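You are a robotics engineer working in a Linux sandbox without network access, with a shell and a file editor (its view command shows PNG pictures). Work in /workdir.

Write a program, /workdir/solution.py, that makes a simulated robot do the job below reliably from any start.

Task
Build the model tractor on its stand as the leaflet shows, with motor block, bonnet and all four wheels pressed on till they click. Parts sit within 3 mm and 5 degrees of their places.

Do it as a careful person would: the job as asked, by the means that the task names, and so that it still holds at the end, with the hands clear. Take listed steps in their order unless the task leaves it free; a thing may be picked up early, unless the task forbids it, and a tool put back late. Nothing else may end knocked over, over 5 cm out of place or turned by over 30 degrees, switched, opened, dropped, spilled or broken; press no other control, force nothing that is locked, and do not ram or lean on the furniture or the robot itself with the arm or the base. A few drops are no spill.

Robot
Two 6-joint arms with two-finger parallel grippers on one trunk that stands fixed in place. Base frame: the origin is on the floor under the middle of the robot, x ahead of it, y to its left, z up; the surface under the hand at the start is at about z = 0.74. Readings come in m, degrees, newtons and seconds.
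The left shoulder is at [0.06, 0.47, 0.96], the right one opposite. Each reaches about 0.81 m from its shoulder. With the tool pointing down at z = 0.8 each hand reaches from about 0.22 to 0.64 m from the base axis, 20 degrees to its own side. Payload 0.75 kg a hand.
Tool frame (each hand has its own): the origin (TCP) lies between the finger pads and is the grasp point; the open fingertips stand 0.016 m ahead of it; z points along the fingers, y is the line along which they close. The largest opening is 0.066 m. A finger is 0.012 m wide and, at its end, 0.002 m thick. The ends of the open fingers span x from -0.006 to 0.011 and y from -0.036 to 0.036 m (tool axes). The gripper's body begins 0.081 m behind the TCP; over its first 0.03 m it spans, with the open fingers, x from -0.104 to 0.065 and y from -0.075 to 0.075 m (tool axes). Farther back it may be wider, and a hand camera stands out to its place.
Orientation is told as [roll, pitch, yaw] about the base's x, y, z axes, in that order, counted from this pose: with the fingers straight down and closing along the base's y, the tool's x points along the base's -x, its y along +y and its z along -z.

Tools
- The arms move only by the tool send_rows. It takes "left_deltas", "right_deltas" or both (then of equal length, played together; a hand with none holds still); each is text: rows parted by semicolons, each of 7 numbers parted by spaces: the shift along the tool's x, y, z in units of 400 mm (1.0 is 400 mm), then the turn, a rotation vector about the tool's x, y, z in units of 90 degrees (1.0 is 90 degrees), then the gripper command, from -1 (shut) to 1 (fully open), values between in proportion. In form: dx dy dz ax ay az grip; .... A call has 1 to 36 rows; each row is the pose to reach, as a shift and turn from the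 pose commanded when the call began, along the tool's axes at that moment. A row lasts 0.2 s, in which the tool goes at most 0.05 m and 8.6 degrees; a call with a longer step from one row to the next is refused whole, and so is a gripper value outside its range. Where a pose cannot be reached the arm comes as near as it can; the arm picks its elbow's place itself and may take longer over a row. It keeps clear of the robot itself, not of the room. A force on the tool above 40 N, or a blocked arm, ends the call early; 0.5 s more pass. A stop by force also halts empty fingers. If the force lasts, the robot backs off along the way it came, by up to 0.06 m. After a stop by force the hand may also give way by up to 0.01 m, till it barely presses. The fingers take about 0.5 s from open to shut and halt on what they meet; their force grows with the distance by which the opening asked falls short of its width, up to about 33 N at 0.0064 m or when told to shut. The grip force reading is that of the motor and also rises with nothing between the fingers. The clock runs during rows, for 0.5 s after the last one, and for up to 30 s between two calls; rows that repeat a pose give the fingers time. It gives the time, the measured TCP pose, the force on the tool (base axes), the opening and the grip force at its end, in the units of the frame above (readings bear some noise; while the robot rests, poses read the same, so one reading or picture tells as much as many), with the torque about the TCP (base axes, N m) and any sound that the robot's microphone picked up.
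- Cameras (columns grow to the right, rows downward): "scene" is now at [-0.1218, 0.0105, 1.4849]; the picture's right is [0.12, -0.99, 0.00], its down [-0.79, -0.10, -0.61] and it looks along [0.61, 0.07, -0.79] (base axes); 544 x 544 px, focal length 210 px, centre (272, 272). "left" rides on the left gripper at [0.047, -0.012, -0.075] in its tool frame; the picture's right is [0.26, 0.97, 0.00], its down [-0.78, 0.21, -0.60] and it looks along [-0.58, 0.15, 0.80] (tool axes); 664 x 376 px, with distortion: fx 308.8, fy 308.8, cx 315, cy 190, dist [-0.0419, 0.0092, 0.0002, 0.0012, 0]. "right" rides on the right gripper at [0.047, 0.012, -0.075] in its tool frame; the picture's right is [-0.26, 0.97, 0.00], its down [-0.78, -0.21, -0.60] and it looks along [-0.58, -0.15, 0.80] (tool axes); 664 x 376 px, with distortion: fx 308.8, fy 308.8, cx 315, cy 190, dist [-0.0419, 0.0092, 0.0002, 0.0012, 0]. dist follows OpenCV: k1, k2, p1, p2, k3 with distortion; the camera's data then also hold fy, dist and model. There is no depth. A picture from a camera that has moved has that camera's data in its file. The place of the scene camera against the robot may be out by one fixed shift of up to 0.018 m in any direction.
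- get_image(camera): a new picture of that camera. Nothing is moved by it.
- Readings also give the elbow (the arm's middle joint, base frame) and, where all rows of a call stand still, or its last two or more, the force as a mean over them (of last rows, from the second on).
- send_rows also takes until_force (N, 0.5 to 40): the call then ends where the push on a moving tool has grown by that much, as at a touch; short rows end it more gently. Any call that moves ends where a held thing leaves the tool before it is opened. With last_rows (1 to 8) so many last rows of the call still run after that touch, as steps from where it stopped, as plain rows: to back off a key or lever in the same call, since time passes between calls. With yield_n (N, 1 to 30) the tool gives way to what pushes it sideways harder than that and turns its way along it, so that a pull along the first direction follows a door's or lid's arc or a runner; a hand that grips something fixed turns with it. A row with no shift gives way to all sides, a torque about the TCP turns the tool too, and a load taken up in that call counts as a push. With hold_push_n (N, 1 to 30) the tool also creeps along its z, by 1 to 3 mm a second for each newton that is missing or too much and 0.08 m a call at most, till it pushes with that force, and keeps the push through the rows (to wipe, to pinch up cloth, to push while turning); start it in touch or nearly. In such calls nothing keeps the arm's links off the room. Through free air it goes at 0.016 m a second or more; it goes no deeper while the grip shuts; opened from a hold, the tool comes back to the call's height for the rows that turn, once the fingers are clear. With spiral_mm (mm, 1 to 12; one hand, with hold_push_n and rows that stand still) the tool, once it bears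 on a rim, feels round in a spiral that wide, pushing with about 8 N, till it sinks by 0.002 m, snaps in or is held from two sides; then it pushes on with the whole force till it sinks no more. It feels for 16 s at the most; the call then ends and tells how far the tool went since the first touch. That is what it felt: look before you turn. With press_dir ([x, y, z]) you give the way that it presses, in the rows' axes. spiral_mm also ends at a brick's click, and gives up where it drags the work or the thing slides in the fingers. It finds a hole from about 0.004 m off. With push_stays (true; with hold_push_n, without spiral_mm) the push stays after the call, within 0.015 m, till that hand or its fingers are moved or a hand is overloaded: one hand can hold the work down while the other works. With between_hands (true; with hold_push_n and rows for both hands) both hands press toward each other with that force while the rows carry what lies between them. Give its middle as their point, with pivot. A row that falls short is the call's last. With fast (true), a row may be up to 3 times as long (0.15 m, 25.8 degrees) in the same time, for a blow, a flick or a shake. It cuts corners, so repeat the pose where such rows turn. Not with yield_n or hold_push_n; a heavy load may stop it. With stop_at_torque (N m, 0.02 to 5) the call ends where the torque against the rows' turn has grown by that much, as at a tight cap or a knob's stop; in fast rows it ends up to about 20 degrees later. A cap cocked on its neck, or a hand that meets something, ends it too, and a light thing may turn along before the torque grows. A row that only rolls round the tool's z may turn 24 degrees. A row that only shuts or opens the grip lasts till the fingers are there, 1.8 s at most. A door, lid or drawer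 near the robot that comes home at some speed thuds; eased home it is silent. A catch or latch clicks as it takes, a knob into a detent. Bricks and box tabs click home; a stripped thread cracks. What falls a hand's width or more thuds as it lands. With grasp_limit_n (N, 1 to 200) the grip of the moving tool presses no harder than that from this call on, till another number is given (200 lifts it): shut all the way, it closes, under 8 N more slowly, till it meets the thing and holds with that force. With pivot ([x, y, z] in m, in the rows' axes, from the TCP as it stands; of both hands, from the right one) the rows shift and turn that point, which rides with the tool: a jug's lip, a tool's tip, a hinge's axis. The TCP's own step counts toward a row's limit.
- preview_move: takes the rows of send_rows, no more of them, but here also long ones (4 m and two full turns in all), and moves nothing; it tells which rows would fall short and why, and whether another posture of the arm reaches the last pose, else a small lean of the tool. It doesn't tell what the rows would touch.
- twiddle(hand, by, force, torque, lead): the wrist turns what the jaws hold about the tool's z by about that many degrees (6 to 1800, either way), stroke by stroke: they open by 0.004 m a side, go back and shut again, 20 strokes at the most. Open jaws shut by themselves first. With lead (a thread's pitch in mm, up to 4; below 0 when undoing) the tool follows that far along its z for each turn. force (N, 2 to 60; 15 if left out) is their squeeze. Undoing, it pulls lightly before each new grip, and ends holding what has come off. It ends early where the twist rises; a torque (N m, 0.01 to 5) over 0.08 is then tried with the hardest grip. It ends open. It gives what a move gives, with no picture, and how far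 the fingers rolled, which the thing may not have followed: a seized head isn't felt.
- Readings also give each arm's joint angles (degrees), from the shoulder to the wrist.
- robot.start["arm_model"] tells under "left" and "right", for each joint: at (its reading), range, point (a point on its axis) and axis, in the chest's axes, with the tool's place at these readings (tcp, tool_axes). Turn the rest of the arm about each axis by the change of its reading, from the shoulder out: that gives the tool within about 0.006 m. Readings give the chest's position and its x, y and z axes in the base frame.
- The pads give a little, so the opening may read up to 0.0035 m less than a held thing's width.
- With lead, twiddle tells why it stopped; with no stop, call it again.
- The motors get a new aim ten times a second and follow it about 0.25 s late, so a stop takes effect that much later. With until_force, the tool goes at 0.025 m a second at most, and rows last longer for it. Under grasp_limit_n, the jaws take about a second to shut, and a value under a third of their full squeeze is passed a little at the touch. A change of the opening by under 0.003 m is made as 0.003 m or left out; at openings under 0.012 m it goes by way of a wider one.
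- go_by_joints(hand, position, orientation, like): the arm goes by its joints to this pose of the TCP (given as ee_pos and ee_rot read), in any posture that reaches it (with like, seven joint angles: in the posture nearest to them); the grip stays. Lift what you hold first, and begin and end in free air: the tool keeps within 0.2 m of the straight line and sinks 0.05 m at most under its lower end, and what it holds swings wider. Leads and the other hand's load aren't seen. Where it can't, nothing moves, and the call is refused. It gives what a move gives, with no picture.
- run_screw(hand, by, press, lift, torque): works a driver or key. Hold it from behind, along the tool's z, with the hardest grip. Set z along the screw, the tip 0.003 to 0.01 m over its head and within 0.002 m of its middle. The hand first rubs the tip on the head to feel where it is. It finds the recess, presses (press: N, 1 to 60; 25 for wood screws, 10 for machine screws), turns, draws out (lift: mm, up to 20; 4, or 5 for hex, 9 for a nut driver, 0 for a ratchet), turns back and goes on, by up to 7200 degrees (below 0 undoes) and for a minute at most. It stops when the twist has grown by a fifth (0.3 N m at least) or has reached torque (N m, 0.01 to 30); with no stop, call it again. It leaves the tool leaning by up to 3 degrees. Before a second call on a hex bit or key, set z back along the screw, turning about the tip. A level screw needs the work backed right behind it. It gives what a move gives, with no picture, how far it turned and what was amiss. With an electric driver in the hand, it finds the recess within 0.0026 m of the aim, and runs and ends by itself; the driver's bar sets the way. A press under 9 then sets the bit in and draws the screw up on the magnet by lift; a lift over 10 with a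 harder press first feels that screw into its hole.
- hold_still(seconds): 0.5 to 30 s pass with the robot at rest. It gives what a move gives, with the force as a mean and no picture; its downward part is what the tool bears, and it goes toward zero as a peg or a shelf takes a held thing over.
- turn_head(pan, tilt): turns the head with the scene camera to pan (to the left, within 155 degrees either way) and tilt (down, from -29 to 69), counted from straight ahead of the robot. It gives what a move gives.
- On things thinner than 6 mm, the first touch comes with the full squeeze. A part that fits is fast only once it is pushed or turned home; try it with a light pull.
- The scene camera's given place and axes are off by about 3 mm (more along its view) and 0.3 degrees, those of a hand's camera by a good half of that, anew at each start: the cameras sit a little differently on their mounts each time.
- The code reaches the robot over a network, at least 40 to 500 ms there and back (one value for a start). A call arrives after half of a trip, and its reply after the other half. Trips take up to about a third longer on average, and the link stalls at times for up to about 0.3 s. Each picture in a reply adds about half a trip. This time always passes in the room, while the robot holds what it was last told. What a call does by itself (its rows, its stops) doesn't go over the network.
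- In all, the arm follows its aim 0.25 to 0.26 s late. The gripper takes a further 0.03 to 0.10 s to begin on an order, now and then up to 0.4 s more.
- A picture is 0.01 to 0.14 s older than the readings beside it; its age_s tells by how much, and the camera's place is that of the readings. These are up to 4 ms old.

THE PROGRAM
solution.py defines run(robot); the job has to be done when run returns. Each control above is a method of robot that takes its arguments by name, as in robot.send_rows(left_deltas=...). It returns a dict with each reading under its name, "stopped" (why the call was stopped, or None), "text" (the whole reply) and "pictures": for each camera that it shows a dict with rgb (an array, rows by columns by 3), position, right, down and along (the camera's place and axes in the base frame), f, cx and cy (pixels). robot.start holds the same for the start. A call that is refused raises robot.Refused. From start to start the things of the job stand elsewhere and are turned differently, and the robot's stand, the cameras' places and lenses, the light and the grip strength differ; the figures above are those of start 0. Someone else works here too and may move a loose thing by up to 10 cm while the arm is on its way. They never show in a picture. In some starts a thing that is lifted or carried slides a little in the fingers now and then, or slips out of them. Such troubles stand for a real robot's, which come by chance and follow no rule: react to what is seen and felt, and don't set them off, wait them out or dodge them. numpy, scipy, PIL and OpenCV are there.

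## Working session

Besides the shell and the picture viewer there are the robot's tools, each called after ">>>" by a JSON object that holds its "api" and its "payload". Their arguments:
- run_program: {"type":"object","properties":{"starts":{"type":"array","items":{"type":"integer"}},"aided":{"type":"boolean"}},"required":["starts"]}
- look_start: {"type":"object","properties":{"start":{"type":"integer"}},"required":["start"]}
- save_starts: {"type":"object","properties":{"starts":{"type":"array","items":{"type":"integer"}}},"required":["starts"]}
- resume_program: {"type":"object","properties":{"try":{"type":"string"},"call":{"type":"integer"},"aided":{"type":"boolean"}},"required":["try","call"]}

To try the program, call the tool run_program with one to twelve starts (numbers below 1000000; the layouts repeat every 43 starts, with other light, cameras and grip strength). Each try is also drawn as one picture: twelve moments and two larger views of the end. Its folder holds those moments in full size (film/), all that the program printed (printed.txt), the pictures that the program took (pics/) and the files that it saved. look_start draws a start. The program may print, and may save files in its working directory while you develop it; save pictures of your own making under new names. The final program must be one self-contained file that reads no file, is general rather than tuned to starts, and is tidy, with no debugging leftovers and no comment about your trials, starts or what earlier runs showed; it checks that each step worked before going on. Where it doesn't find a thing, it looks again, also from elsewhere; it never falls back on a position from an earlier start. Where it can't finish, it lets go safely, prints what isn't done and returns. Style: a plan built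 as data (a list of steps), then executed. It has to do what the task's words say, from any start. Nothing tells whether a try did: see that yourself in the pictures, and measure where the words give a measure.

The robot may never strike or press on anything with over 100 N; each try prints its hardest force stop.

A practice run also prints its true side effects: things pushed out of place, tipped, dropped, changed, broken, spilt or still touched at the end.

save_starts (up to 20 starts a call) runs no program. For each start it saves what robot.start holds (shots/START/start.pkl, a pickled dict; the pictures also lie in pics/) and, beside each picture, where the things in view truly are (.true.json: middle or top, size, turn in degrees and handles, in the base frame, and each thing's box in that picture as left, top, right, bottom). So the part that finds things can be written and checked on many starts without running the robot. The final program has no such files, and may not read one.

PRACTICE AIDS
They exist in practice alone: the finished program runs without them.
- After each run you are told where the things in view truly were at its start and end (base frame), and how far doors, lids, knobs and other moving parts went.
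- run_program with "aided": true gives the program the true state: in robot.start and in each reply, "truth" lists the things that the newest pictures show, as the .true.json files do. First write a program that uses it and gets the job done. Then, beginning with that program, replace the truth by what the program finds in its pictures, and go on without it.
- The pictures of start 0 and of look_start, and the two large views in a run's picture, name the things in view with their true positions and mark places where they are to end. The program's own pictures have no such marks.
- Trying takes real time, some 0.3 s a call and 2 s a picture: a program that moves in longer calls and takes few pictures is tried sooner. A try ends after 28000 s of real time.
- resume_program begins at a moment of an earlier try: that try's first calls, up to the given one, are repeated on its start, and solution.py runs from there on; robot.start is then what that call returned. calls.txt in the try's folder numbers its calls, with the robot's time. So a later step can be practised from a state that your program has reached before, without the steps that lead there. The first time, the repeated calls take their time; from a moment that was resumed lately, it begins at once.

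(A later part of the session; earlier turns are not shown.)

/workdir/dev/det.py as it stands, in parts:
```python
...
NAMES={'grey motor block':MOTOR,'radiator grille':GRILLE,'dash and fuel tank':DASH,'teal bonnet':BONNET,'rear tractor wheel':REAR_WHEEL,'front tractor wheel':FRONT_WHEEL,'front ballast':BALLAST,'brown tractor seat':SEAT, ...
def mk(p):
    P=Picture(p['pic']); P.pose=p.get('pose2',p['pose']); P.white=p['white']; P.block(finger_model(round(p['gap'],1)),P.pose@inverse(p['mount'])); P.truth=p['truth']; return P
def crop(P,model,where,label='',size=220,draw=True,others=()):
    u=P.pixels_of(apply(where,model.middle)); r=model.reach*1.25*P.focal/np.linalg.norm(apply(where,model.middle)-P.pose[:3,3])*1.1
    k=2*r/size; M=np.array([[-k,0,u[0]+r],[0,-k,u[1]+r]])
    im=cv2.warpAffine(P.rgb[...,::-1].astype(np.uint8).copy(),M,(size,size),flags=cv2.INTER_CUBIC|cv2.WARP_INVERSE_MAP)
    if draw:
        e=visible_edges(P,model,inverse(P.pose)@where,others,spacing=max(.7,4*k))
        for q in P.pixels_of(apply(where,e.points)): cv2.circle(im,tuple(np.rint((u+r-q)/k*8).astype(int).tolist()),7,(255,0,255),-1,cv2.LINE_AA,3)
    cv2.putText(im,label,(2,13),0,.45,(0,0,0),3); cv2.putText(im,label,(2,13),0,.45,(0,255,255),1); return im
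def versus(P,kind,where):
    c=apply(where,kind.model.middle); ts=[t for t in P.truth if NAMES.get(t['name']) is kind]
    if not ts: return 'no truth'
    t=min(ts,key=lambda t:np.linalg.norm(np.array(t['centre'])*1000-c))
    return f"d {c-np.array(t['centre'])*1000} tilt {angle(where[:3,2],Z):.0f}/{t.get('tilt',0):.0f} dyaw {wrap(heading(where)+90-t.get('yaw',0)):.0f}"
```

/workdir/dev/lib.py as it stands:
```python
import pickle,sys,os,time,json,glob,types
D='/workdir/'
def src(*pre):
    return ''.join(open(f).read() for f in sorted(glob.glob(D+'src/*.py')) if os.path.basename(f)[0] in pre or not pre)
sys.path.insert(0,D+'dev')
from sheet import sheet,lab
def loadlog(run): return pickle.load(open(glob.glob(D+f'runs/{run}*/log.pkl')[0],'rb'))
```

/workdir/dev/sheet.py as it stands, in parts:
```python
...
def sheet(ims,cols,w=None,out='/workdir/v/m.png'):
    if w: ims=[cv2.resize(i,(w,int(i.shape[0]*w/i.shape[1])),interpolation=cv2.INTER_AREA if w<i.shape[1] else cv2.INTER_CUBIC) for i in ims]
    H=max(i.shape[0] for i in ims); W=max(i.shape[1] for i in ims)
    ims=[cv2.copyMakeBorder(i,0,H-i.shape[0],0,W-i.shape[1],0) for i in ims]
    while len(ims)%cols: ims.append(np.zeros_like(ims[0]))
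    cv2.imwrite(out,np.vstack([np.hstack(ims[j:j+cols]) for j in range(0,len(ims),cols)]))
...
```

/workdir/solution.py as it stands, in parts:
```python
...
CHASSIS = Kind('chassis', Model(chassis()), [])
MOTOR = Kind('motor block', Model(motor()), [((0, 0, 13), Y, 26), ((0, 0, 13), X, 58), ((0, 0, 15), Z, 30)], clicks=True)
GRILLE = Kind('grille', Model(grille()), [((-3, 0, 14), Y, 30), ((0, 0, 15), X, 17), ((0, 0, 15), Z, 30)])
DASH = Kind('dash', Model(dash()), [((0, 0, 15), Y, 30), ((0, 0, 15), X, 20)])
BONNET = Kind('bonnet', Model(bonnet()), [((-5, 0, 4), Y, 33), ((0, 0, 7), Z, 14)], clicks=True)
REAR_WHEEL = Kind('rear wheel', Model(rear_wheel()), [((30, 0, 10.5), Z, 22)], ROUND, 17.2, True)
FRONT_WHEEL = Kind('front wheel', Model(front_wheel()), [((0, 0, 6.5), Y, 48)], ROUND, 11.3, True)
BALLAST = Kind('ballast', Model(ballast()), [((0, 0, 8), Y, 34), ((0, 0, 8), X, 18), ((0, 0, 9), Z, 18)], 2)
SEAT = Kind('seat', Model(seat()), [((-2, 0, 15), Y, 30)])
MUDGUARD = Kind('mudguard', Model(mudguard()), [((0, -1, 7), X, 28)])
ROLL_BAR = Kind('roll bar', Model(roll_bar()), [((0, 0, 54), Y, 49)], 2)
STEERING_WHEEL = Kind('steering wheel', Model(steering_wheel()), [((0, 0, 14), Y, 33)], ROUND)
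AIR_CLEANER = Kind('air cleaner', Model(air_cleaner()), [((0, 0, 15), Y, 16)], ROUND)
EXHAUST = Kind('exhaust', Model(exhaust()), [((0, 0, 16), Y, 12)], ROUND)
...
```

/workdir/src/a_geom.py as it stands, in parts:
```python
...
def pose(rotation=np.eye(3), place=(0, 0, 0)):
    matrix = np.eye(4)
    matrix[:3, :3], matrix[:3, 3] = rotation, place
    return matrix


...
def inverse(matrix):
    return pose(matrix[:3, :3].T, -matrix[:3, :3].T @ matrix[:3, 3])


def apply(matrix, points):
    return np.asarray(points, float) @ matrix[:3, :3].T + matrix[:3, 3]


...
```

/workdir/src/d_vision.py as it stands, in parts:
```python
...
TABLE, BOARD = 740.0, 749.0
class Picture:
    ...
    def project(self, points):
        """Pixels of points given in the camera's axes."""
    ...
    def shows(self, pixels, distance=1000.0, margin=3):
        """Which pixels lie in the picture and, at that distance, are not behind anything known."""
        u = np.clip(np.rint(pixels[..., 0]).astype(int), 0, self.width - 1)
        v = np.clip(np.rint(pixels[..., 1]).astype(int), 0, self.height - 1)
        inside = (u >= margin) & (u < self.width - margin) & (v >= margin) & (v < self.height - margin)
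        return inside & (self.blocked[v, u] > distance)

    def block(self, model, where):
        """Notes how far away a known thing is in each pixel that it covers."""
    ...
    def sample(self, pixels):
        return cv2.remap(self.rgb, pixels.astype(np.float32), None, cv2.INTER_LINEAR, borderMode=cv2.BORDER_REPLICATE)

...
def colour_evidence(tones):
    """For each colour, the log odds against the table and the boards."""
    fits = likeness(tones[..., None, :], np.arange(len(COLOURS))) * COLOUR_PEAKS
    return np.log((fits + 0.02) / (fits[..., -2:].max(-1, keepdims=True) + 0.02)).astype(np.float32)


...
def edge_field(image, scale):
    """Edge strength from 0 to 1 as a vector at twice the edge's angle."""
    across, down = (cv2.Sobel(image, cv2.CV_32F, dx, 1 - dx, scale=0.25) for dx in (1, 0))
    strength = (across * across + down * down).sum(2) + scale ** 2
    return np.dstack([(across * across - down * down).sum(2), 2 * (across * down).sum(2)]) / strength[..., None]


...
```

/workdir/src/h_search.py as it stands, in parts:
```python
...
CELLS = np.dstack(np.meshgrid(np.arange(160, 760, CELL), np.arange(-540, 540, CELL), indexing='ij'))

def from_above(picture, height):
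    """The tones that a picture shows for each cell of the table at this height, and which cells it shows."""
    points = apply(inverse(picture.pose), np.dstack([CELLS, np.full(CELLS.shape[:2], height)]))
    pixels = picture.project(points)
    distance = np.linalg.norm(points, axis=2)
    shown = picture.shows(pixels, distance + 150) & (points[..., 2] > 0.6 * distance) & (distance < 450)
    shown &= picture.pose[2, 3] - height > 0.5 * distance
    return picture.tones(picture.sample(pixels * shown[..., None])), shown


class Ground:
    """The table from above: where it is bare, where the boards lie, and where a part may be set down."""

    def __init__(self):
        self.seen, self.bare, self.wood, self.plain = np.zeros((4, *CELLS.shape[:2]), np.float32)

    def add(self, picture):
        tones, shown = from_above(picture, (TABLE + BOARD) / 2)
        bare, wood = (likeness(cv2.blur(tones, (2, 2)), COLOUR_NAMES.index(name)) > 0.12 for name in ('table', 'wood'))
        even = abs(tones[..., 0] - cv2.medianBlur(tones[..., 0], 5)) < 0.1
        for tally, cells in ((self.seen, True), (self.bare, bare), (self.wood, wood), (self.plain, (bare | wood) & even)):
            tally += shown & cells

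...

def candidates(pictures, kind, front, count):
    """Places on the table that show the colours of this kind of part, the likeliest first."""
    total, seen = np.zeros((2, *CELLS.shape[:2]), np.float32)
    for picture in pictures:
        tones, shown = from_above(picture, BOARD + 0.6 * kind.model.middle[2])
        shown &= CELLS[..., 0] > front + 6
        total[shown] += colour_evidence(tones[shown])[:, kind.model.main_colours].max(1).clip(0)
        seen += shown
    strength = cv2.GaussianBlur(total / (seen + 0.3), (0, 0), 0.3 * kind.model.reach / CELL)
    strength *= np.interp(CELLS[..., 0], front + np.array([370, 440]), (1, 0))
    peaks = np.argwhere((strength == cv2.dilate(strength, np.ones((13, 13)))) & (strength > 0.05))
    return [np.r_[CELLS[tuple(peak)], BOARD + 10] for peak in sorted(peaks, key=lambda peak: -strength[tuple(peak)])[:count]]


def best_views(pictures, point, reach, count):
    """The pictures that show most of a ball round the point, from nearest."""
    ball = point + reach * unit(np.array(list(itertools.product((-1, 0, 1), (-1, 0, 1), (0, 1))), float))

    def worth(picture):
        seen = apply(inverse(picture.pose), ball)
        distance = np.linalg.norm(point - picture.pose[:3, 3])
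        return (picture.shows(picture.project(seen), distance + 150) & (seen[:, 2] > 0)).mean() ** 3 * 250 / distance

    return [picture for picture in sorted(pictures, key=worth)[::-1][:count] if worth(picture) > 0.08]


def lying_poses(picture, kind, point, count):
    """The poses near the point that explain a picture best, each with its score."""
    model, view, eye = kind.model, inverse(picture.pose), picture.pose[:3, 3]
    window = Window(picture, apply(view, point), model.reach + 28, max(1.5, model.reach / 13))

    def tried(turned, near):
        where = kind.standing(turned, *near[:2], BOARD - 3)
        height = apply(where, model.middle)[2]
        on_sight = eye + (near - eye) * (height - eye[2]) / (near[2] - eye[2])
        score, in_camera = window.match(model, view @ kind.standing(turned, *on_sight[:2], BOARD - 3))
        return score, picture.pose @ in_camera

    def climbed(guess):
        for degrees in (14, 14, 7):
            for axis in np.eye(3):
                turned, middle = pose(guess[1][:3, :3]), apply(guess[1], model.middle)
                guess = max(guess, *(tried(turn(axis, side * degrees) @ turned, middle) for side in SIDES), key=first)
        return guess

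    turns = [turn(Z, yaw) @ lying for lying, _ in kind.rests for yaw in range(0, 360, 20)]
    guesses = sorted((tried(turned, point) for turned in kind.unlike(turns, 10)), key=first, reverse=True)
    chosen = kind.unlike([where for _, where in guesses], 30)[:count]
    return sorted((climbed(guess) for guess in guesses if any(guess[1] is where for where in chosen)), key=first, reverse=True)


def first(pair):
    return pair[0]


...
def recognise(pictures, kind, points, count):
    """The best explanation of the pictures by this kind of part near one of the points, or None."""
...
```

View /workdir/v/m.png

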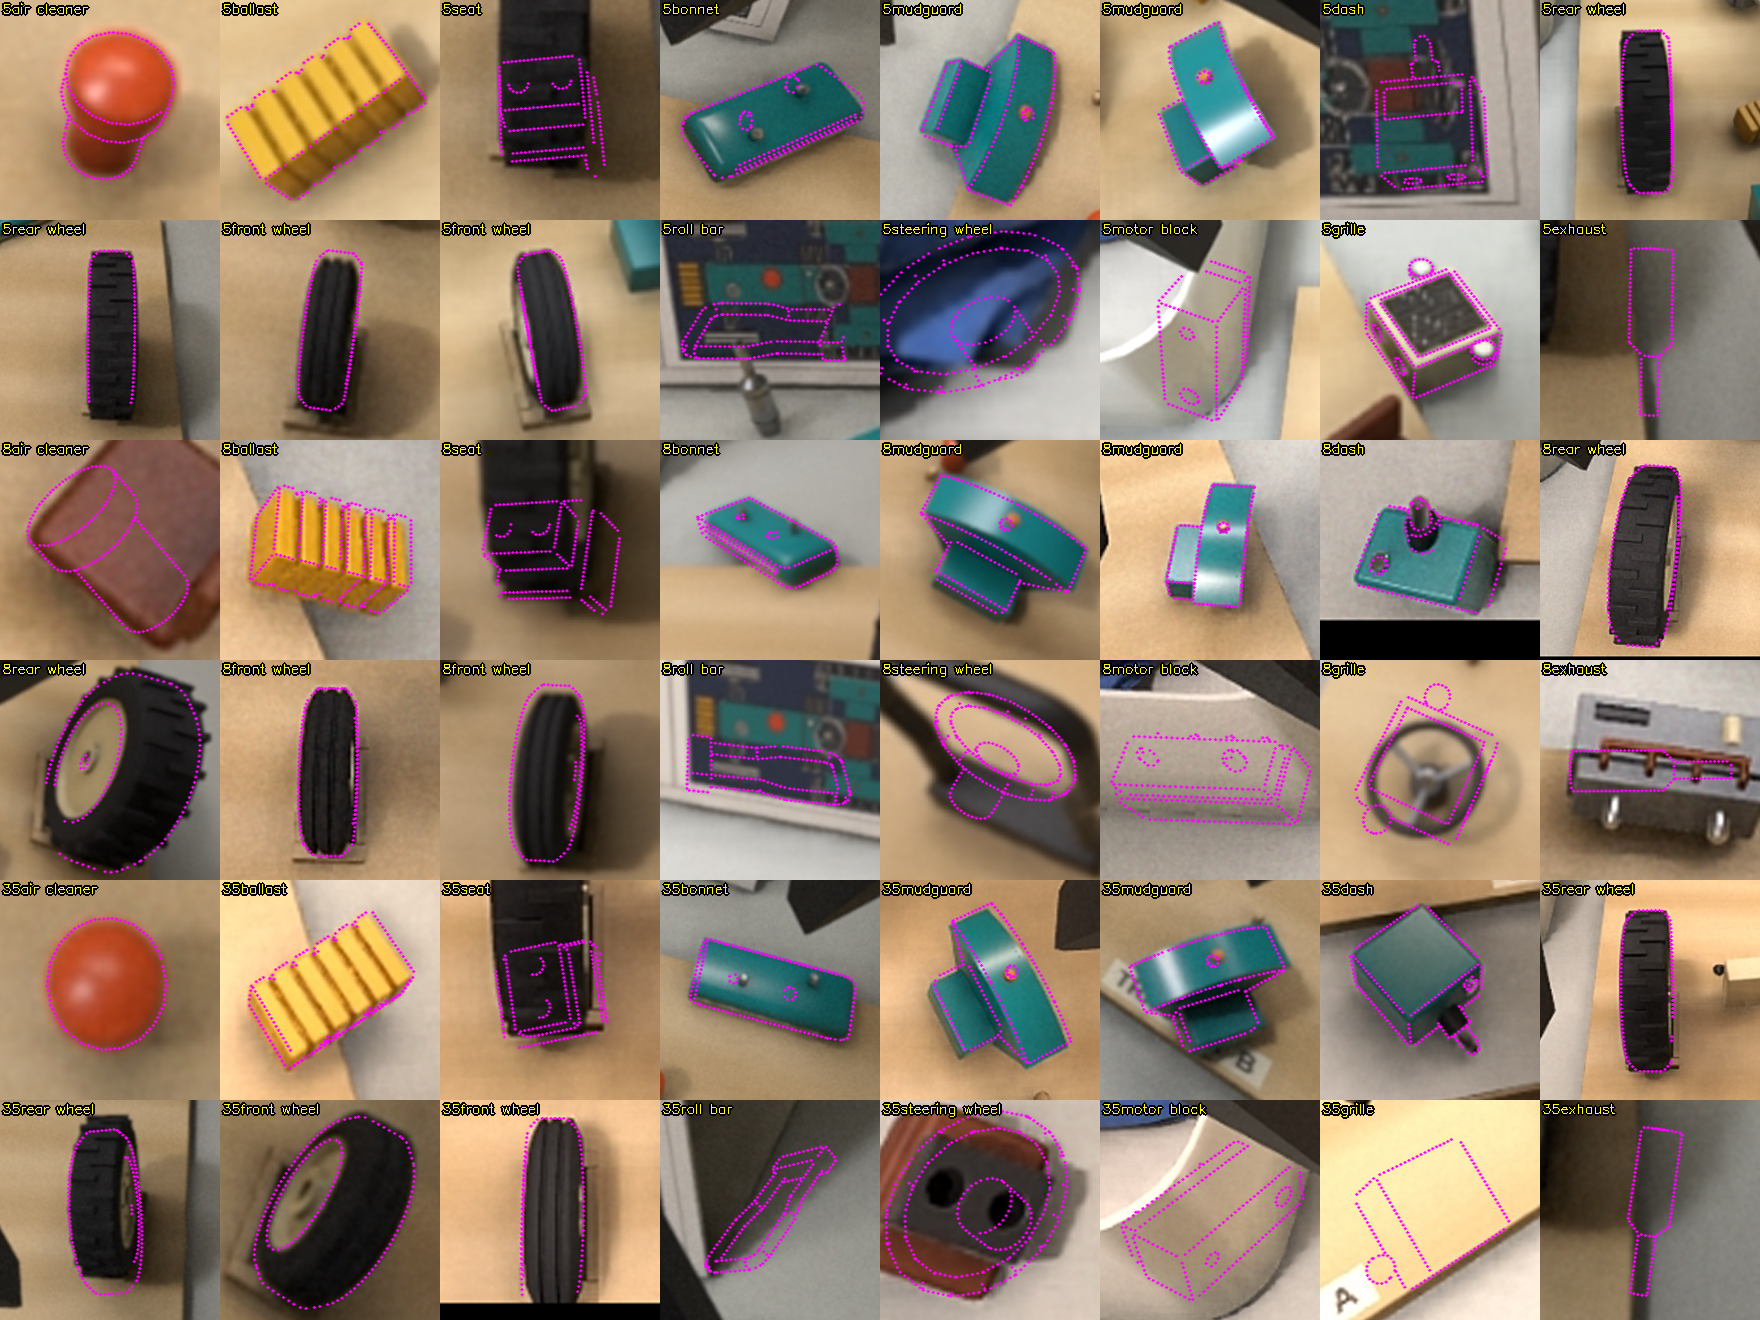

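```bash
cd /workdir && python3 - <<'EOF'
p='/workdir/src/h_search.py'; s=open(p).read()
a=s.index("def from_above("); b=s.index("class Ground")
s=s[:a]+'''def from_above(picture, height):
    """The pixel of each cell of the table at this height, and which cells the picture shows."""
    points = apply(inverse(picture.pose), np.dstack([CELLS, np.full(CELLS.shape[:2], height)]))
    pixels = picture.project(points)
    distance = np.linalg.norm(points, axis=2)
    shown = picture.shows(pixels, distance + 150) & (points[..., 2] > 0.6 * distance) & (distance < 450)
    shown &= picture.pose[2, 3] - height > 0.5 * distance
    return np.where(shown[..., None], pixels, 0).astype(np.float32), shown


def blurred(image, sigma):
    return cv2.GaussianBlur(image.astype(np.float32), (0, 0), sigma)


def corner_strength(picture):
    """High where sharp edges of several directions lie close together, as on a part and not on a shadow or a rim."""
    field = edge_field(np.log(picture.rgb + 40), 0.2) * cv2.erode(np.isinf(picture.blocked).astype(np.float32), np.ones((7, 7)))[..., None]
    strength = np.linalg.norm(field, axis=2)
    return blurred(strength ** 2, 9) - np.linalg.norm(blurred(field * strength[..., None], 9), axis=2)


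'''+s[b:]
s=s.replace('''        tones, shown = from_above(picture, (TABLE + BOARD) / 2)
''','''        pixels, shown = from_above(picture, (TABLE + BOARD) / 2)
        tones = picture.tones(picture.sample(pixels))
''')
a=s.index("def candidates("); b=s.index("def best_views")
s=s[:a]+'''def candidates(pictures, kind, front, count):
    """Places on the table where a small thing with the colours of this kind shows in all views, the likeliest first."""
    colour, corners, seen = np.zeros((3, *CELLS.shape[:2]), np.float32)
    for picture in pictures:
        pixels, shown = from_above(picture, BOARD + 8)
        shown &= CELLS[..., 0] > front
        colour[shown] += colour_evidence(picture.tones(picture.sample(pixels)[shown]))[:, kind.model.main_colours].max(1).clip(0)
        corners += np.sqrt(cv2.remap(corner_strength(picture), pixels, None, cv2.INTER_LINEAR).clip(0)) * shown
        seen += shown
    colour, corners = (blurred(tally / (seen + 0.3), 2.5) for tally in (colour, corners))
    colour, corners = ((tally - blurred(tally, 12)).clip(0) for tally in (colour, corners))
    strength = corners * (colour + 0.05) * np.interp(CELLS[..., 0], front + np.array([370, 440]), (1, 0))
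    peaks = np.argwhere((strength == cv2.dilate(strength, np.ones((15, 15)))) & (strength > 1e-4))
    return [np.r_[CELLS[tuple(peak)], BOARD + 8] for peak in sorted(peaks, key=lambda peak: -strength[tuple(peak)])[:count]]


'''+s[b:]
open(p,'w').write(s)
EOF
cat > dev/d3.py <<'EOF'
exec(open('/workdir/dev/det.py').read())
ORDER=(REAR_WHEEL,REAR_WHEEL,FRONT_WHEEL,FRONT_WHEEL,BONNET,MUDGUARD,MUDGUARD,DASH,BALLAST,AIR_CLEANER,SEAT,ROLL_BAR,MOTOR,STEERING_WHEEL,GRILLE,EXHAUST)
tiles=[]
for run in sys.argv[1].split(','):
    L=loadlog('009_start'+run+'/../009_start'+run)['pics']
    pics=[mk(p) for p in L if p.get('tag')=='survey']
    f=[(p['pose2']@f[1]) for p in L for f in p['fits'] if f[0]=='chassis'][-1]
    G=Ground()
    for P in pics: P.block(CHASSIS.model,f); G.add(P)
    T=[t for P in pics for t in P.truth]; done=[]
    for kind in ORDER:
        t=time.time(); pts=candidates(pics,kind,G.front,12)
        cs=[np.array(t['centre'])*1000 for t in T if NAMES.get(t['name']) is kind]; cs=[c for c in cs if all(np.linalg.norm(c-d)>25 for d in done)]
        r=[i for i,p in enumerate(pts) if cs and min(np.linalg.norm((p-c)[:2]) for c in cs)<kind.model.reach*.5+18]
        t1=time.time()-t
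        if not r: print(run,kind.name,'MISSING',cs[:1]); continue
        s=recognise(pics,kind,[pts[r[0]]],3)
        if s is None: print(run,kind.name,'none'); continue
        c=apply(s.pose,kind.model.middle); V=best_views(pics,c,kind.model.reach,1) or pics; done.append(c)
        print(run,'%-14s'%kind.name,'rank',r[0],'%.0f %.2f'%(s.score,s.support),versus(V[0],kind,s.pose),'%.1f %.1fs'%(t1,time.time()-t))
        tiles.append(crop(V[0],kind.model,s.pose,run+kind.name))
        for P in pics: P.block(kind.model,s.pose)
sheet(tiles,8,220)
EOF
export OMP_NUM_THREADS=1 OPENBLAS_NUM_THREADS=1; python3 dev/d3.py 3,20,39 > /tmp/a.txt & sleep 8; python3 dev/d3.py 5,8,35; wait; cat /tmp/a.txt
```

```text
5 rear wheel     rank 0 3708 0.39 d [-10.6   0.7  -2.6] tilt 91/90 dyaw 85 1.1 2.4s
5 rear wheel     rank 1 2525 0.26 d [-17.1   1.6   1.4] tilt 88/90 dyaw -95 1.0 1.7s
5 front wheel    rank 1 2612 0.38 d [4.4 0.2 1.1] tilt 90/90 dyaw -93 1.1 2.2s
5 front wheel    rank 1 2568 0.40 d [-2.4 -0.2  0.3] tilt 85/90 dyaw -94 1.2 1.8s
5 bonnet         rank 1 6865 0.33 d [  3.5   2.  -11.3] tilt 177/0 dyaw -180 1.0 2.7s
5 mudguard       rank 0 4945 0.57 d [-1.   0.2  2. ] tilt 0/0 dyaw 0 1.1 2.3s
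5 mudguard       rank 0 7283 0.62 d [ 2.3  1.2 -0.4] tilt 37/37 dyaw -0 1.1 2.2s
5 dash           rank 0 495 0.20 d [-4.6  5.  10.5] tilt 68/90 dyaw 5 1.1 2.4s
5 ballast        rank 0 2154 0.34 d [ 1.8  4.  -4.7] tilt 2/0 dyaw -179 1.6 2.7s
5 air cleaner    rank 0 1637 0.62 d [ 3.9  2.5 -3. ] tilt 1/0 dyaw -55 1.3 1.9s
5 seat           rank 10 3631 0.47 d [ 0.8  1.6 -1.3] tilt 0/0 dyaw 1 1.1 2.3s
5 roll bar       rank 5 3248 0.41 d [ 1.6 -0.7  0.7] tilt 1/0 dyaw -180 1.3 2.3s
5 motor block    rank 1 3834 0.38 d [-1.5  4.4  3.6] tilt 91/90 dyaw 108 1.1 2.6s
5 steering wheel rank 1 2409 0.44 d [ 3.5  2.1 -3. ] tilt 1/0 dyaw -179 1.2 2.0s
5 grille         rank 0 2153 0.31 d [-0.3  2.6  3.4] tilt 86/90 dyaw 169 1.3 3.0s
5 exhaust        rank 3 480 0.32 d [-4.9 -0.4  5.4] tilt 4/0 dyaw 130 1.6 2.4s
8 rear wheel     rank 0 6595 0.50 d [ 2.2 -2.2 -0.7] tilt 90/90 dyaw 88 1.3 2.2s
8 rear wheel     rank 1 2130 0.13 d [-21.4  -8.1  -2.1] tilt 95/90 dyaw 89 1.3 2.2s
8 front wheel    rank 0 2871 0.52 d [ 2.2 -1.  -0.6] tilt 88/90 dyaw -91 1.4 2.2s
8 front wheel    rank 0 2564 0.31 d [ -20.9 -685.9   -1.7] tilt 89/90 dyaw 90 1.3 2.1s
8 bonnet         rank 2 3738 0.27 d [-18.7 -10.   -2.8] tilt 169/9 dyaw 1 1.5 3.1s
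8 mudguard       rank 0 4163 0.57 d [ 1.4 -2.3 -1.5] tilt 0/0 dyaw -0 1.3 2.6s
8 mudguard       rank 1 5917 0.49 d [-2. -5.  0.] tilt 1/0 dyaw -1 1.2 2.5s
8 dash           rank 0 2487 0.43 d [ 3.5 -2.3  5. ] tilt 3/0 dyaw -1 1.3 2.5s
8 ballast        rank 0 3047 0.49 d [ 1.5 -1.4  0.6] tilt 21/21 dyaw -176 1.3 2.4s
8 air cleaner    rank 0 1327 0.60 d [-2.9 -5.  -1.7] tilt 0/0 dyaw 101 1.6 2.2s
8 seat           rank 11 3056 0.57 d [ 1.1 -2.3 -3.2] tilt 1/0 dyaw -0 1.4 2.5s
8 roll bar       rank 4 2040 0.28 d [-7.4 -6.5  0.6] tilt 8/0 dyaw 177 1.2 2.1s
8 motor block    rank 0 4158 0.40 d [ 1.  -2.1  0.9] tilt 90/90 dyaw -179 1.2 2.7s
8 steering wheel rank 0 2532 0.45 d [-2.7 -6.   1.5] tilt 1/0 dyaw 118 1.2 2.0s
8 grille         rank 0 904 0.26 d [-2.  -2.1  0.8] tilt 65/27 dyaw 175 1.6 3.1s
8 exhaust MISSING [array([ 674., -119.,  746.])]
35 rear wheel     rank 1 3742 0.39 d [-10.4  -0.3  -2.2] tilt 91/90 dyaw -91 1.2 2.1s
35 rear wheel     rank 1 2008 0.14 d [-16.   -5.8  -3.2] tilt 97/90 dyaw 90 1.4 2.3s
35 front wheel    rank 1 2555 0.29 d [ -10.6 -676.8   -2.3] tilt 90/90 dyaw 87 1.3 2.1s
35 front wheel    rank 2 3219 0.47 d [ 4.9 -0.2 -1.1] tilt 88/90 dyaw 90 1.3 2.0s
35 bonnet         rank 1 4556 0.23 d [  2.8  -9.2 -15.2] tilt 175/0 dyaw 179 1.2 2.8s
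35 mudguard       rank 0 5734 0.57 d [ 4.7 -2.9  0.3] tilt 5/0 dyaw -1 1.2 2.6s
35 mudguard       rank 0 3450 0.44 d [ 1.6  0.  -4.1] tilt 5/0 dyaw -1 1.4 2.9s
35 dash           rank 0 2367 0.29 d [-1.1  0.3  7.2] tilt 74/86 dyaw 1 1.3 2.4s
35 ballast        rank 0 2495 0.43 d [ 5.4 -0.9 -0.9] tilt 93/0 dyaw 5 1.4 2.4s
35 air cleaner    rank 0 1156 0.56 d [ 1.5 -3.1 -1.6] tilt 13/0 dyaw -24 1.1 1.6s
35 seat           rank 0 4537 0.62 d [ 2.7 -1.3  2.2] tilt 145/144 dyaw 180 1.1 2.0s
35 roll bar       rank 2 4871 0.45 d [ 1.8 -1.9 -1.3] tilt 1/0 dyaw 180 1.1 1.9s
35 motor block    rank 0 4710 0.44 d [ 0.8 -1.4  3.7] tilt 90/90 dyaw -180 1.2 2.7s
35 steering wheel rank 0 2154 0.40 d [ 1.7 -2.8  0.4] tilt 1/0 dyaw -20 1.2 1.8s
35 grille MISSING [array([499., 314., 764.])]
35 exhaust        rank 4 1276 0.54 d [ 2.6 -3.  -0.2] tilt 2/0 dyaw 101 1.2 1.7s
3 rear wheel     rank 0 3349 0.33 d [-18.5   2.   -1.8] tilt 91/90 dyaw 88 1.2 2.4s
3 rear wheel     rank 0 2642 0.19 d [-18.8   0.7  -2.6] tilt 90/90 dyaw -99 1.0 1.6s
3 front wheel    rank 1 2353 0.36 d [-6.5 -0.6 -0.8] tilt 96/90 dyaw 88 1.0 2.0s
3 front wheel MISSING []
3 bonnet         rank 0 5492 0.32 d [ 1.1  5.2 -0.4] tilt 3/0 dyaw -2 1.0 2.3s
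3 mudguard       rank 0 4787 0.55 d [-6.   0.3  2.8] tilt 1/0 dyaw 0 1.0 2.1s
3 mudguard       rank 0 5828 0.48 d [-3.9  3.1  3.2] tilt 0/0 dyaw -0 1.1 2.3s
3 dash           rank 0 2467 0.34 d [-5.1  1.5  1.1] tilt 5/0 dyaw -0 1.2 2.4s
3 ballast        rank 0 1367 0.36 d [-4.9  0.5 -3.9] tilt 18/0 dyaw 180 1.2 2.1s
3 air cleaner    rank 0 1411 0.54 d [-2.6  4.   1.7] tilt 1/0 dyaw -169 1.2 1.8s
3 seat           rank 7 2782 0.38 d [-6.5  1.2 -0.1] tilt 7/0 dyaw 1 1.2 2.4s
3 roll bar       rank 2 3644 0.41 d [-3.8  2.5  0.2] tilt 0/0 dyaw -180 1.1 2.0s
3 motor block    rank 1 3756 0.37 d [-5.5  1.4  2.3] tilt 92/90 dyaw -177 1.2 2.7s
3 steering wheel rank 1 2960 0.52 d [-3.4  3.5  4.6] tilt 0/0 dyaw 10 1.2 2.1s
3 grille         rank 0 706 0.29 d [-3.9  1.3 -0.9] tilt 1/0 dyaw 1 1.2 2.4s
3 exhaust        rank 4 1209 0.61 d [-5.1  2.1  2.5] tilt 2/0 dyaw -160 1.3 2.3s
20 rear wheel     rank 0 3060 0.29 d [-21.5 -11.9  -0.4] tilt 96/90 dyaw 80 1.2 1.9s
20 rear wheel     rank 0 2445 0.21 d [-7.5 -5.  -2.4] tilt 90/90 dyaw -98 1.3 2.2s
20 front wheel    rank 0 3195 0.41 d [ 7.  -3.3 -3.3] tilt 90/90 dyaw 89 1.5 2.5s
20 front wheel MISSING []
20 bonnet         rank 0 4735 0.31 d [-5.2 -6.8  2.4] tilt 16/13 dyaw 177 1.6 3.7s
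20 mudguard       rank 1 7511 0.61 d [-1.2 -4.7  1. ] tilt 1/0 dyaw -2 1.5 2.8s
20 mudguard       rank 1 4721 0.54 d [ 0.7 -3.4  0.8] tilt 0/0 dyaw -2 1.4 2.6s
20 dash           rank 0 2124 0.30 d [ 3.7 -5.3 -1.1] tilt 1/0 dyaw -1 1.5 2.9s
20 ballast        rank 0 2821 0.49 d [ 4.8 -4.4 -3.1] tilt 2/0 dyaw 178 1.5 2.4s
20 air cleaner    rank 0 1656 0.62 d [-0.1 -7.7 -2.1] tilt 1/0 dyaw -22 1.3 1.8s
20 seat           rank 2 1241 0.26 d [1.2 4.7 3.3] tilt 20/30 dyaw -1 1.3 2.4s
20 roll bar       rank 7 2975 0.46 d [-2.6 -5.5 -0.1] tilt 1/0 dyaw 179 1.3 2.2s
20 motor block    rank 1 730 0.25 d [ -7.3 -11.6  15.5] tilt 64/122 dyaw -15 1.3 3.0s
20 steering wheel rank 1 2641 0.51 d [-3.  -7.9 -0.5] tilt 1/0 dyaw 89 1.2 1.9s
20 grille         rank 0 639 0.20 d [-1.7 -4.6  0.4] tilt 14/0 dyaw -5 1.3 2.6s
20 exhaust        rank 3 890 0.52 d [-2.2 -8.6  1.4] tilt 3/0 dyaw 69 1.3 2.1s
39 rear wheel     rank 0 2873 0.16 d [-12.8 -11.   -3.8] tilt 86/90 dyaw -85 1.6 2.5s
39 rear wheel     rank 0 4010 0.45 d [-3.4 -4.4  4. ] tilt 91/90 dyaw -95 1.5 2.5s
39 front wheel    rank 0 3219 0.56 d [10.8 -4.1 -2.6] tilt 86/90 dyaw 88 1.6 2.4s
39 front wheel    rank 1 2774 0.38 d [-2.5 -6.9 -5.1] tilt 91/90 dyaw -93 1.4 2.1s
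39 bonnet         rank 2 5422 0.39 d [ -3.5 -10.4 -10.8] tilt 163/0 dyaw -0 1.2 2.9s
39 mudguard       rank 1 6395 0.55 d [ 6.9 -5.   4.6] tilt 59/57 dyaw -1 1.2 2.3s
39 mudguard       rank 1 3140 0.50 d [-0.6 -7.9 -1.1] tilt 0/0 dyaw -0 1.3 2.8s
39 dash           rank 0 2514 0.42 d [ 7.  -5.5  2.6] tilt 20/20 dyaw 6 1.3 2.7s
39 ballast        rank 0 2858 0.47 d [ 8.  -6.5 -0.7] tilt 1/0 dyaw 180 1.3 2.4s
39 air cleaner    rank 0 1384 0.55 d [-3.9 -8.1  2.1] tilt 4/0 dyaw -126 1.4 1.9s
39 seat           rank 6 2688 0.45 d [ 4.5 -6.4 -0.8] tilt 2/0 dyaw -2 1.4 2.5s
39 roll bar       rank 2 3146 0.32 d [-1.7 -8.5 -2.5] tilt 5/0 dyaw 177 1.3 2.0s
39 motor block    rank 1 4902 0.51 d [ 8.  -7.   3.8] tilt 106/107 dyaw 142 1.4 2.8s
39 steering wheel rank 0 2484 0.45 d [-1.3 -9.4  1.5] tilt 1/0 dyaw 131 1.1 1.6s
39 grille         rank 3 696 0.26 d [ 4.4 -5.5  0.9] tilt 7/0 dyaw -0 1.4 2.7s
39 exhaust        rank 8 1023 0.58 d [ -0.5 -11.2  -1. ] tilt 2/0 dyaw 121 1.1 1.7s
```

View /workdir/v/m.png

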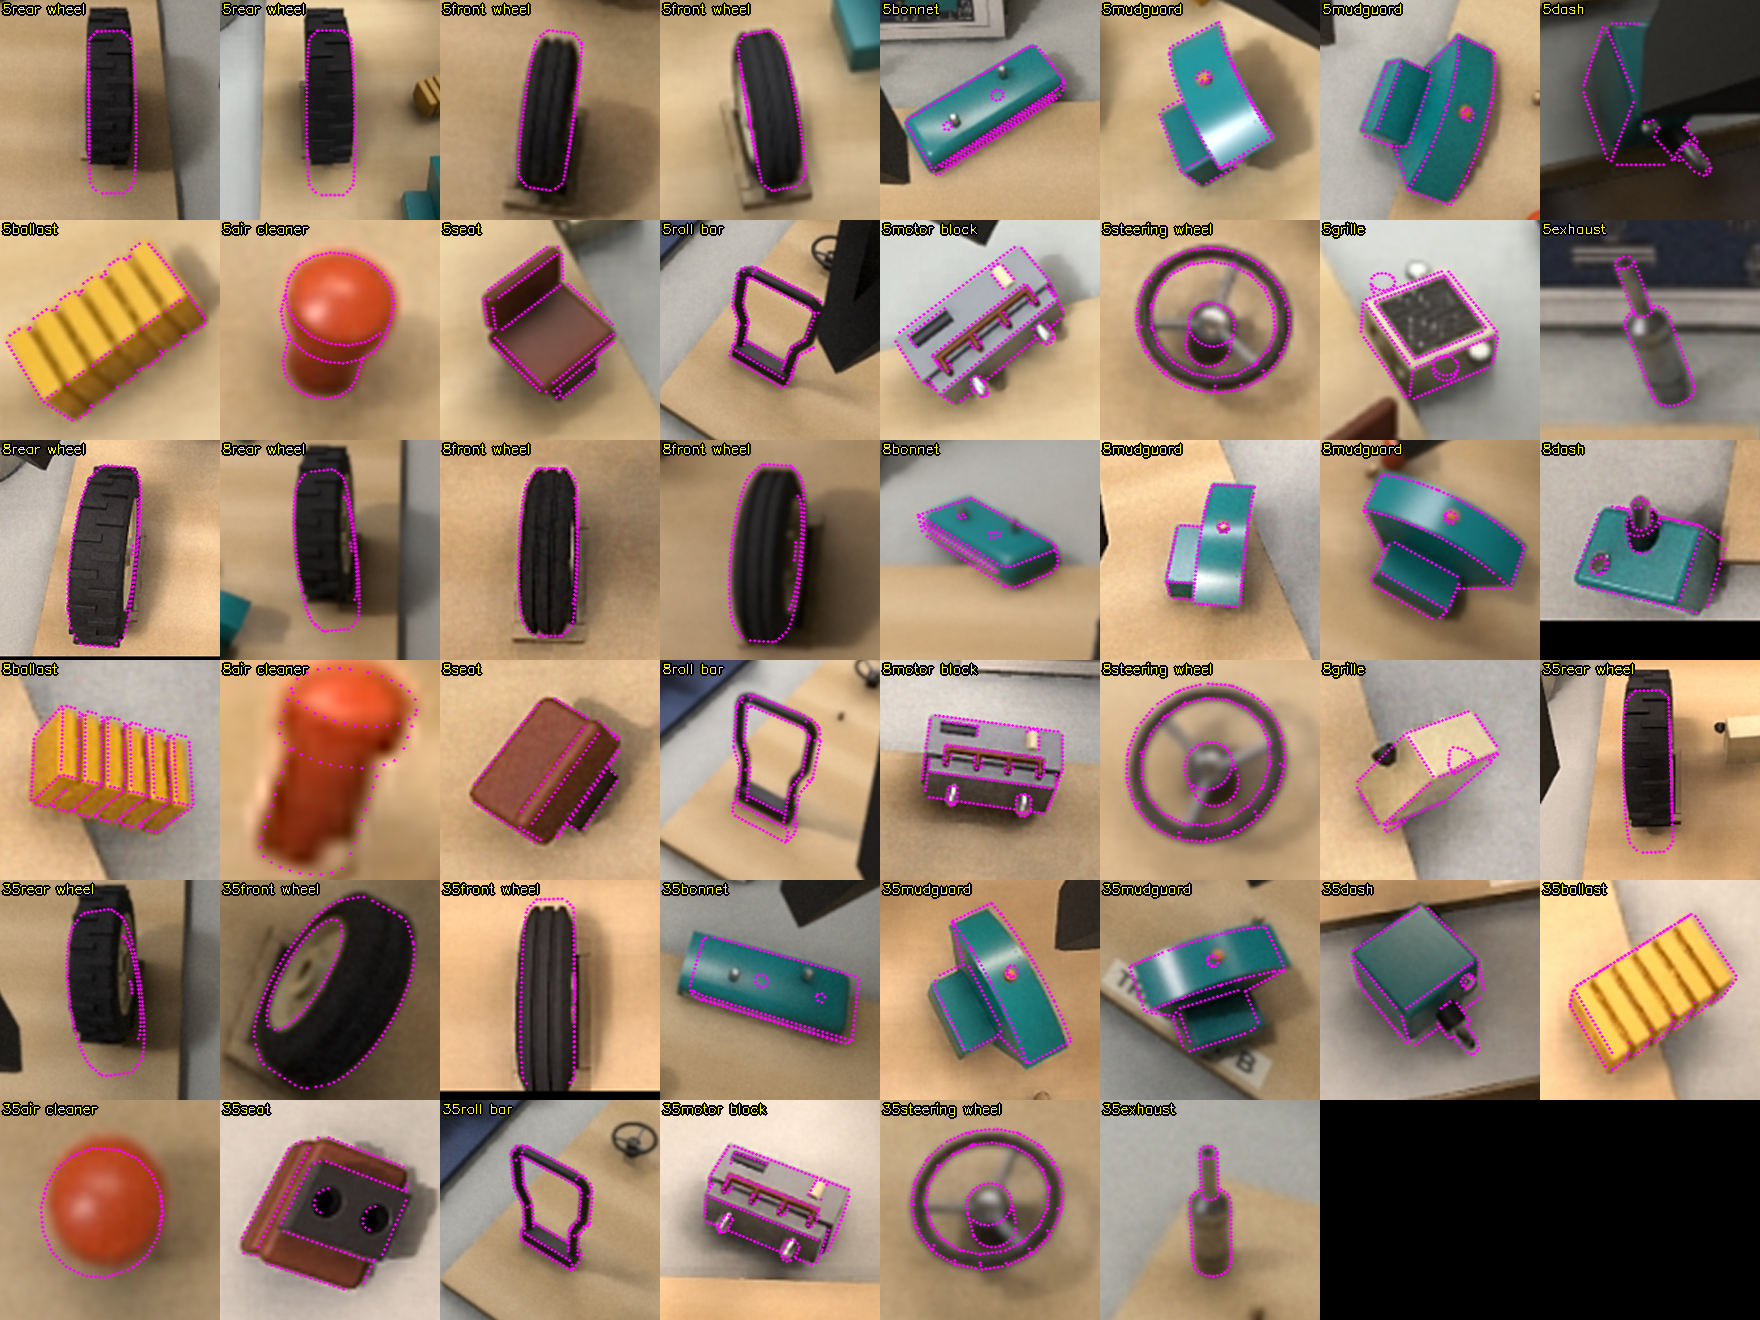

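```bash
cd /workdir && python3 - <<'EOF'
p='/workdir/src/h_search.py'; s=open(p).read()
s=s.replace("model.reach + 28, max","1.3 * model.reach + 25, max")
open(p,'w').write(s)
EOF
cat > dev/d4.py <<'EOF'
exec(open('/workdir/dev/det.py').read())
tiles=[]; out=[]
for run in sys.argv[1].split(','):
    L=loadlog('009_start'+run+'/../009_start'+run)['pics']
    tags=[p.get('tag') for p in L]
    for name,kind in NAMES.items():
        if len(sys.argv)>3 and not any(k in name for k in sys.argv[3].split(',')): continue
        idx=[i for i,t in enumerate(tags) if t==name]
        for i in idx[::2]:
            if i+1 not in idx: continue
            pics=[mk(L[i]),mk(L[i+1])]
            ts=[t for P in pics for t in P.truth if t['name']==name]
            if not ts: continue
            c=min((np.array(t['centre'])*1000 for t in ts),key=lambda c:np.linalg.norm(c-pics[0].pose[:3,3]))
            t=time.time(); s=recognise(pics,kind,[c],4)
            if s is None: continue
            print(run,i,'%-14s'%kind.name,'%.0f %.2f'%(s.score,s.support),versus(pics[0],kind,s.pose),'%.1fs'%(time.time()-t))
            out.append((run,i,name,s.pose,s.support))
            tiles.append(crop(pics[1],kind.model,s.pose,run+kind.name))
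pickle.dump(out,open(f'/tmp/close{sys.argv[2]}.pkl','wb'))
sheet(tiles,8,220); os.rename('v/m.png',f'v/{sys.argv[2]}.png')
EOF
export OMP_NUM_THREADS=1 OPENBLAS_NUM_THREADS=1; python3 dev/d4.py 3,20,39 a > /tmp/a.txt & sleep 3; python3 dev/d4.py 5,8,35 b >/tmp/b.txt; wait; cat /tmp/a.txt /tmp/b.txt | sort -k3,3 -s | grep -v "mudg\|air\|steer\|roll\|wheel"
```

```text
3 44 ballast        2289 0.45 d [-5.4  2.4  1.7] tilt 93/0 dyaw -9 1.1s
20 44 ballast        3052 0.48 d [ 2.4 -4.1 -1.8] tilt 2/0 dyaw 178 1.0s
39 46 ballast        3528 0.55 d [ 8.6 -7.4 -0.1] tilt 1/0 dyaw 180 1.2s
5 46 ballast        3220 0.51 d [-0.2  2.3 -0.5] tilt 1/0 dyaw -179 1.1s
8 46 ballast        3318 0.55 d [ 2.9 -3.3 -1.3] tilt 20/21 dyaw -177 1.5s
35 46 ballast        2867 0.47 d [ 4.7 -0.7 -0.3] tilt 2/0 dyaw -0 1.2s
3 28 bonnet         6181 0.32 d [-3.8  2.8  6. ] tilt 1/0 dyaw -0 2.3s
20 28 bonnet         7225 0.37 d [-9.6 -7.9 -6.5] tilt 169/13 dyaw 1 2.2s
39 28 bonnet         6402 0.34 d [ -5.1 -11.  -12.4] tilt 179/0 dyaw 180 2.2s
5 28 bonnet         7505 0.38 d [2.3 4.5 1.3] tilt 2/0 dyaw 1 2.4s
8 28 bonnet         6241 0.33 d [-6.1 -4.9 -8. ] tilt 174/9 dyaw -179 2.1s
35 28 bonnet         6426 0.36 d [-2.4 -3.2 -7.5] tilt 164/0 dyaw 180 2.3s
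3 40 dash           2687 0.35 d [-6.5  2.5  2.2] tilt 6/0 dyaw -1 1.5s
20 40 dash           1958 0.28 d [ 4.4 -5.8 -0.9] tilt 1/0 dyaw -1 1.4s
39 42 dash           3310 0.46 d [ 9.5 -4.8  0.3] tilt 22/20 dyaw 3 1.9s
5 42 dash           2775 0.40 d [-2.  -0.6  2. ] tilt 87/90 dyaw 10 1.7s
8 42 dash           1366 0.23 d [-0.2 -6.2 -6.5] tilt 91/0 dyaw 5 1.4s
35 42 dash           1774 0.24 d [ 1.8 -0.6  4.5] tilt 72/86 dyaw -24 1.6s
3 20 exhaust        1252 0.56 d [-5.  2.  4.] tilt 1/0 dyaw -161 1.1s
20 20 exhaust        830 0.43 d [-2.6 -7.4  0.4] tilt 1/0 dyaw 90 0.9s
39 20 exhaust        1249 0.59 d [ -0.7 -10.   -0.4] tilt 1/0 dyaw 131 1.0s
5 20 exhaust        926 0.51 d [2.9 4.2 1.4] tilt 2/0 dyaw 134 0.8s
8 20 exhaust        535 0.33 d [-2.8 -7.1  1.4] tilt 93/90 dyaw -89 1.0s
35 20 exhaust        892 0.46 d [ 0.2 -3.   1.2] tilt 2/0 dyaw 108 0.7s
3 38 grille         888 0.32 d [-5.1  2.8  0.1] tilt 1/0 dyaw 1 1.5s
20 38 grille         986 0.27 d [ 2.1 -6.1 -0.6] tilt 3/0 dyaw -2 1.5s
39 40 grille         1155 0.30 d [ 6.4 -7.4 -0.7] tilt 1/0 dyaw -2 1.7s
5 40 grille         1144 0.23 d [-1.6  3.2  4. ] tilt 98/90 dyaw -19 1.7s
8 40 grille         719 0.20 d [-1.3 -1.1 -0.4] tilt 25/27 dyaw 176 1.9s
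35 40 grille         980 0.25 d [ 3.5 -0.6  0.2] tilt 4/0 dyaw -4 1.7s
3 48 motor block    3368 0.36 d [-6.7  2.2  3.9] tilt 90/90 dyaw -177 1.7s
20 48 motor block    2103 0.34 d [ 2.6 -7.4 -2.1] tilt 120/122 dyaw -0 1.7s
39 48 motor block    5040 0.52 d [ 8.7 -7.6  2.1] tilt 106/107 dyaw 142 1.9s
5 50 motor block    2035 0.26 d [ 3.   3.3 -0.6] tilt 103/90 dyaw 104 1.8s
8 50 motor block    3830 0.36 d [ 2.5 -3.5  1.2] tilt 91/90 dyaw -179 1.8s
35 50 motor block    4450 0.44 d [ 2.7 -1.4  3.3] tilt 90/90 dyaw -180 1.9s
3 42 seat           3519 0.52 d [-6.6  3.4  1.3] tilt 2/0 dyaw 2 1.3s
20 42 seat           1570 0.31 d [ 3.4 -2.9  0.1] tilt 41/30 dyaw 28 1.5s
39 44 seat           3015 0.52 d [ 4.8 -6.9 -0.8] tilt 2/0 dyaw -1 1.3s
5 44 seat           4192 0.58 d [ 0.8  2.8 -0.7] tilt 3/0 dyaw 1 1.5s
8 44 seat           2485 0.46 d [ 2.2 -4.1 -1.8] tilt 2/0 dyaw -1 1.6s
35 44 seat           3149 0.42 d [ 2.4 -2.1  2. ] tilt 146/144 dyaw 179 1.6s
```

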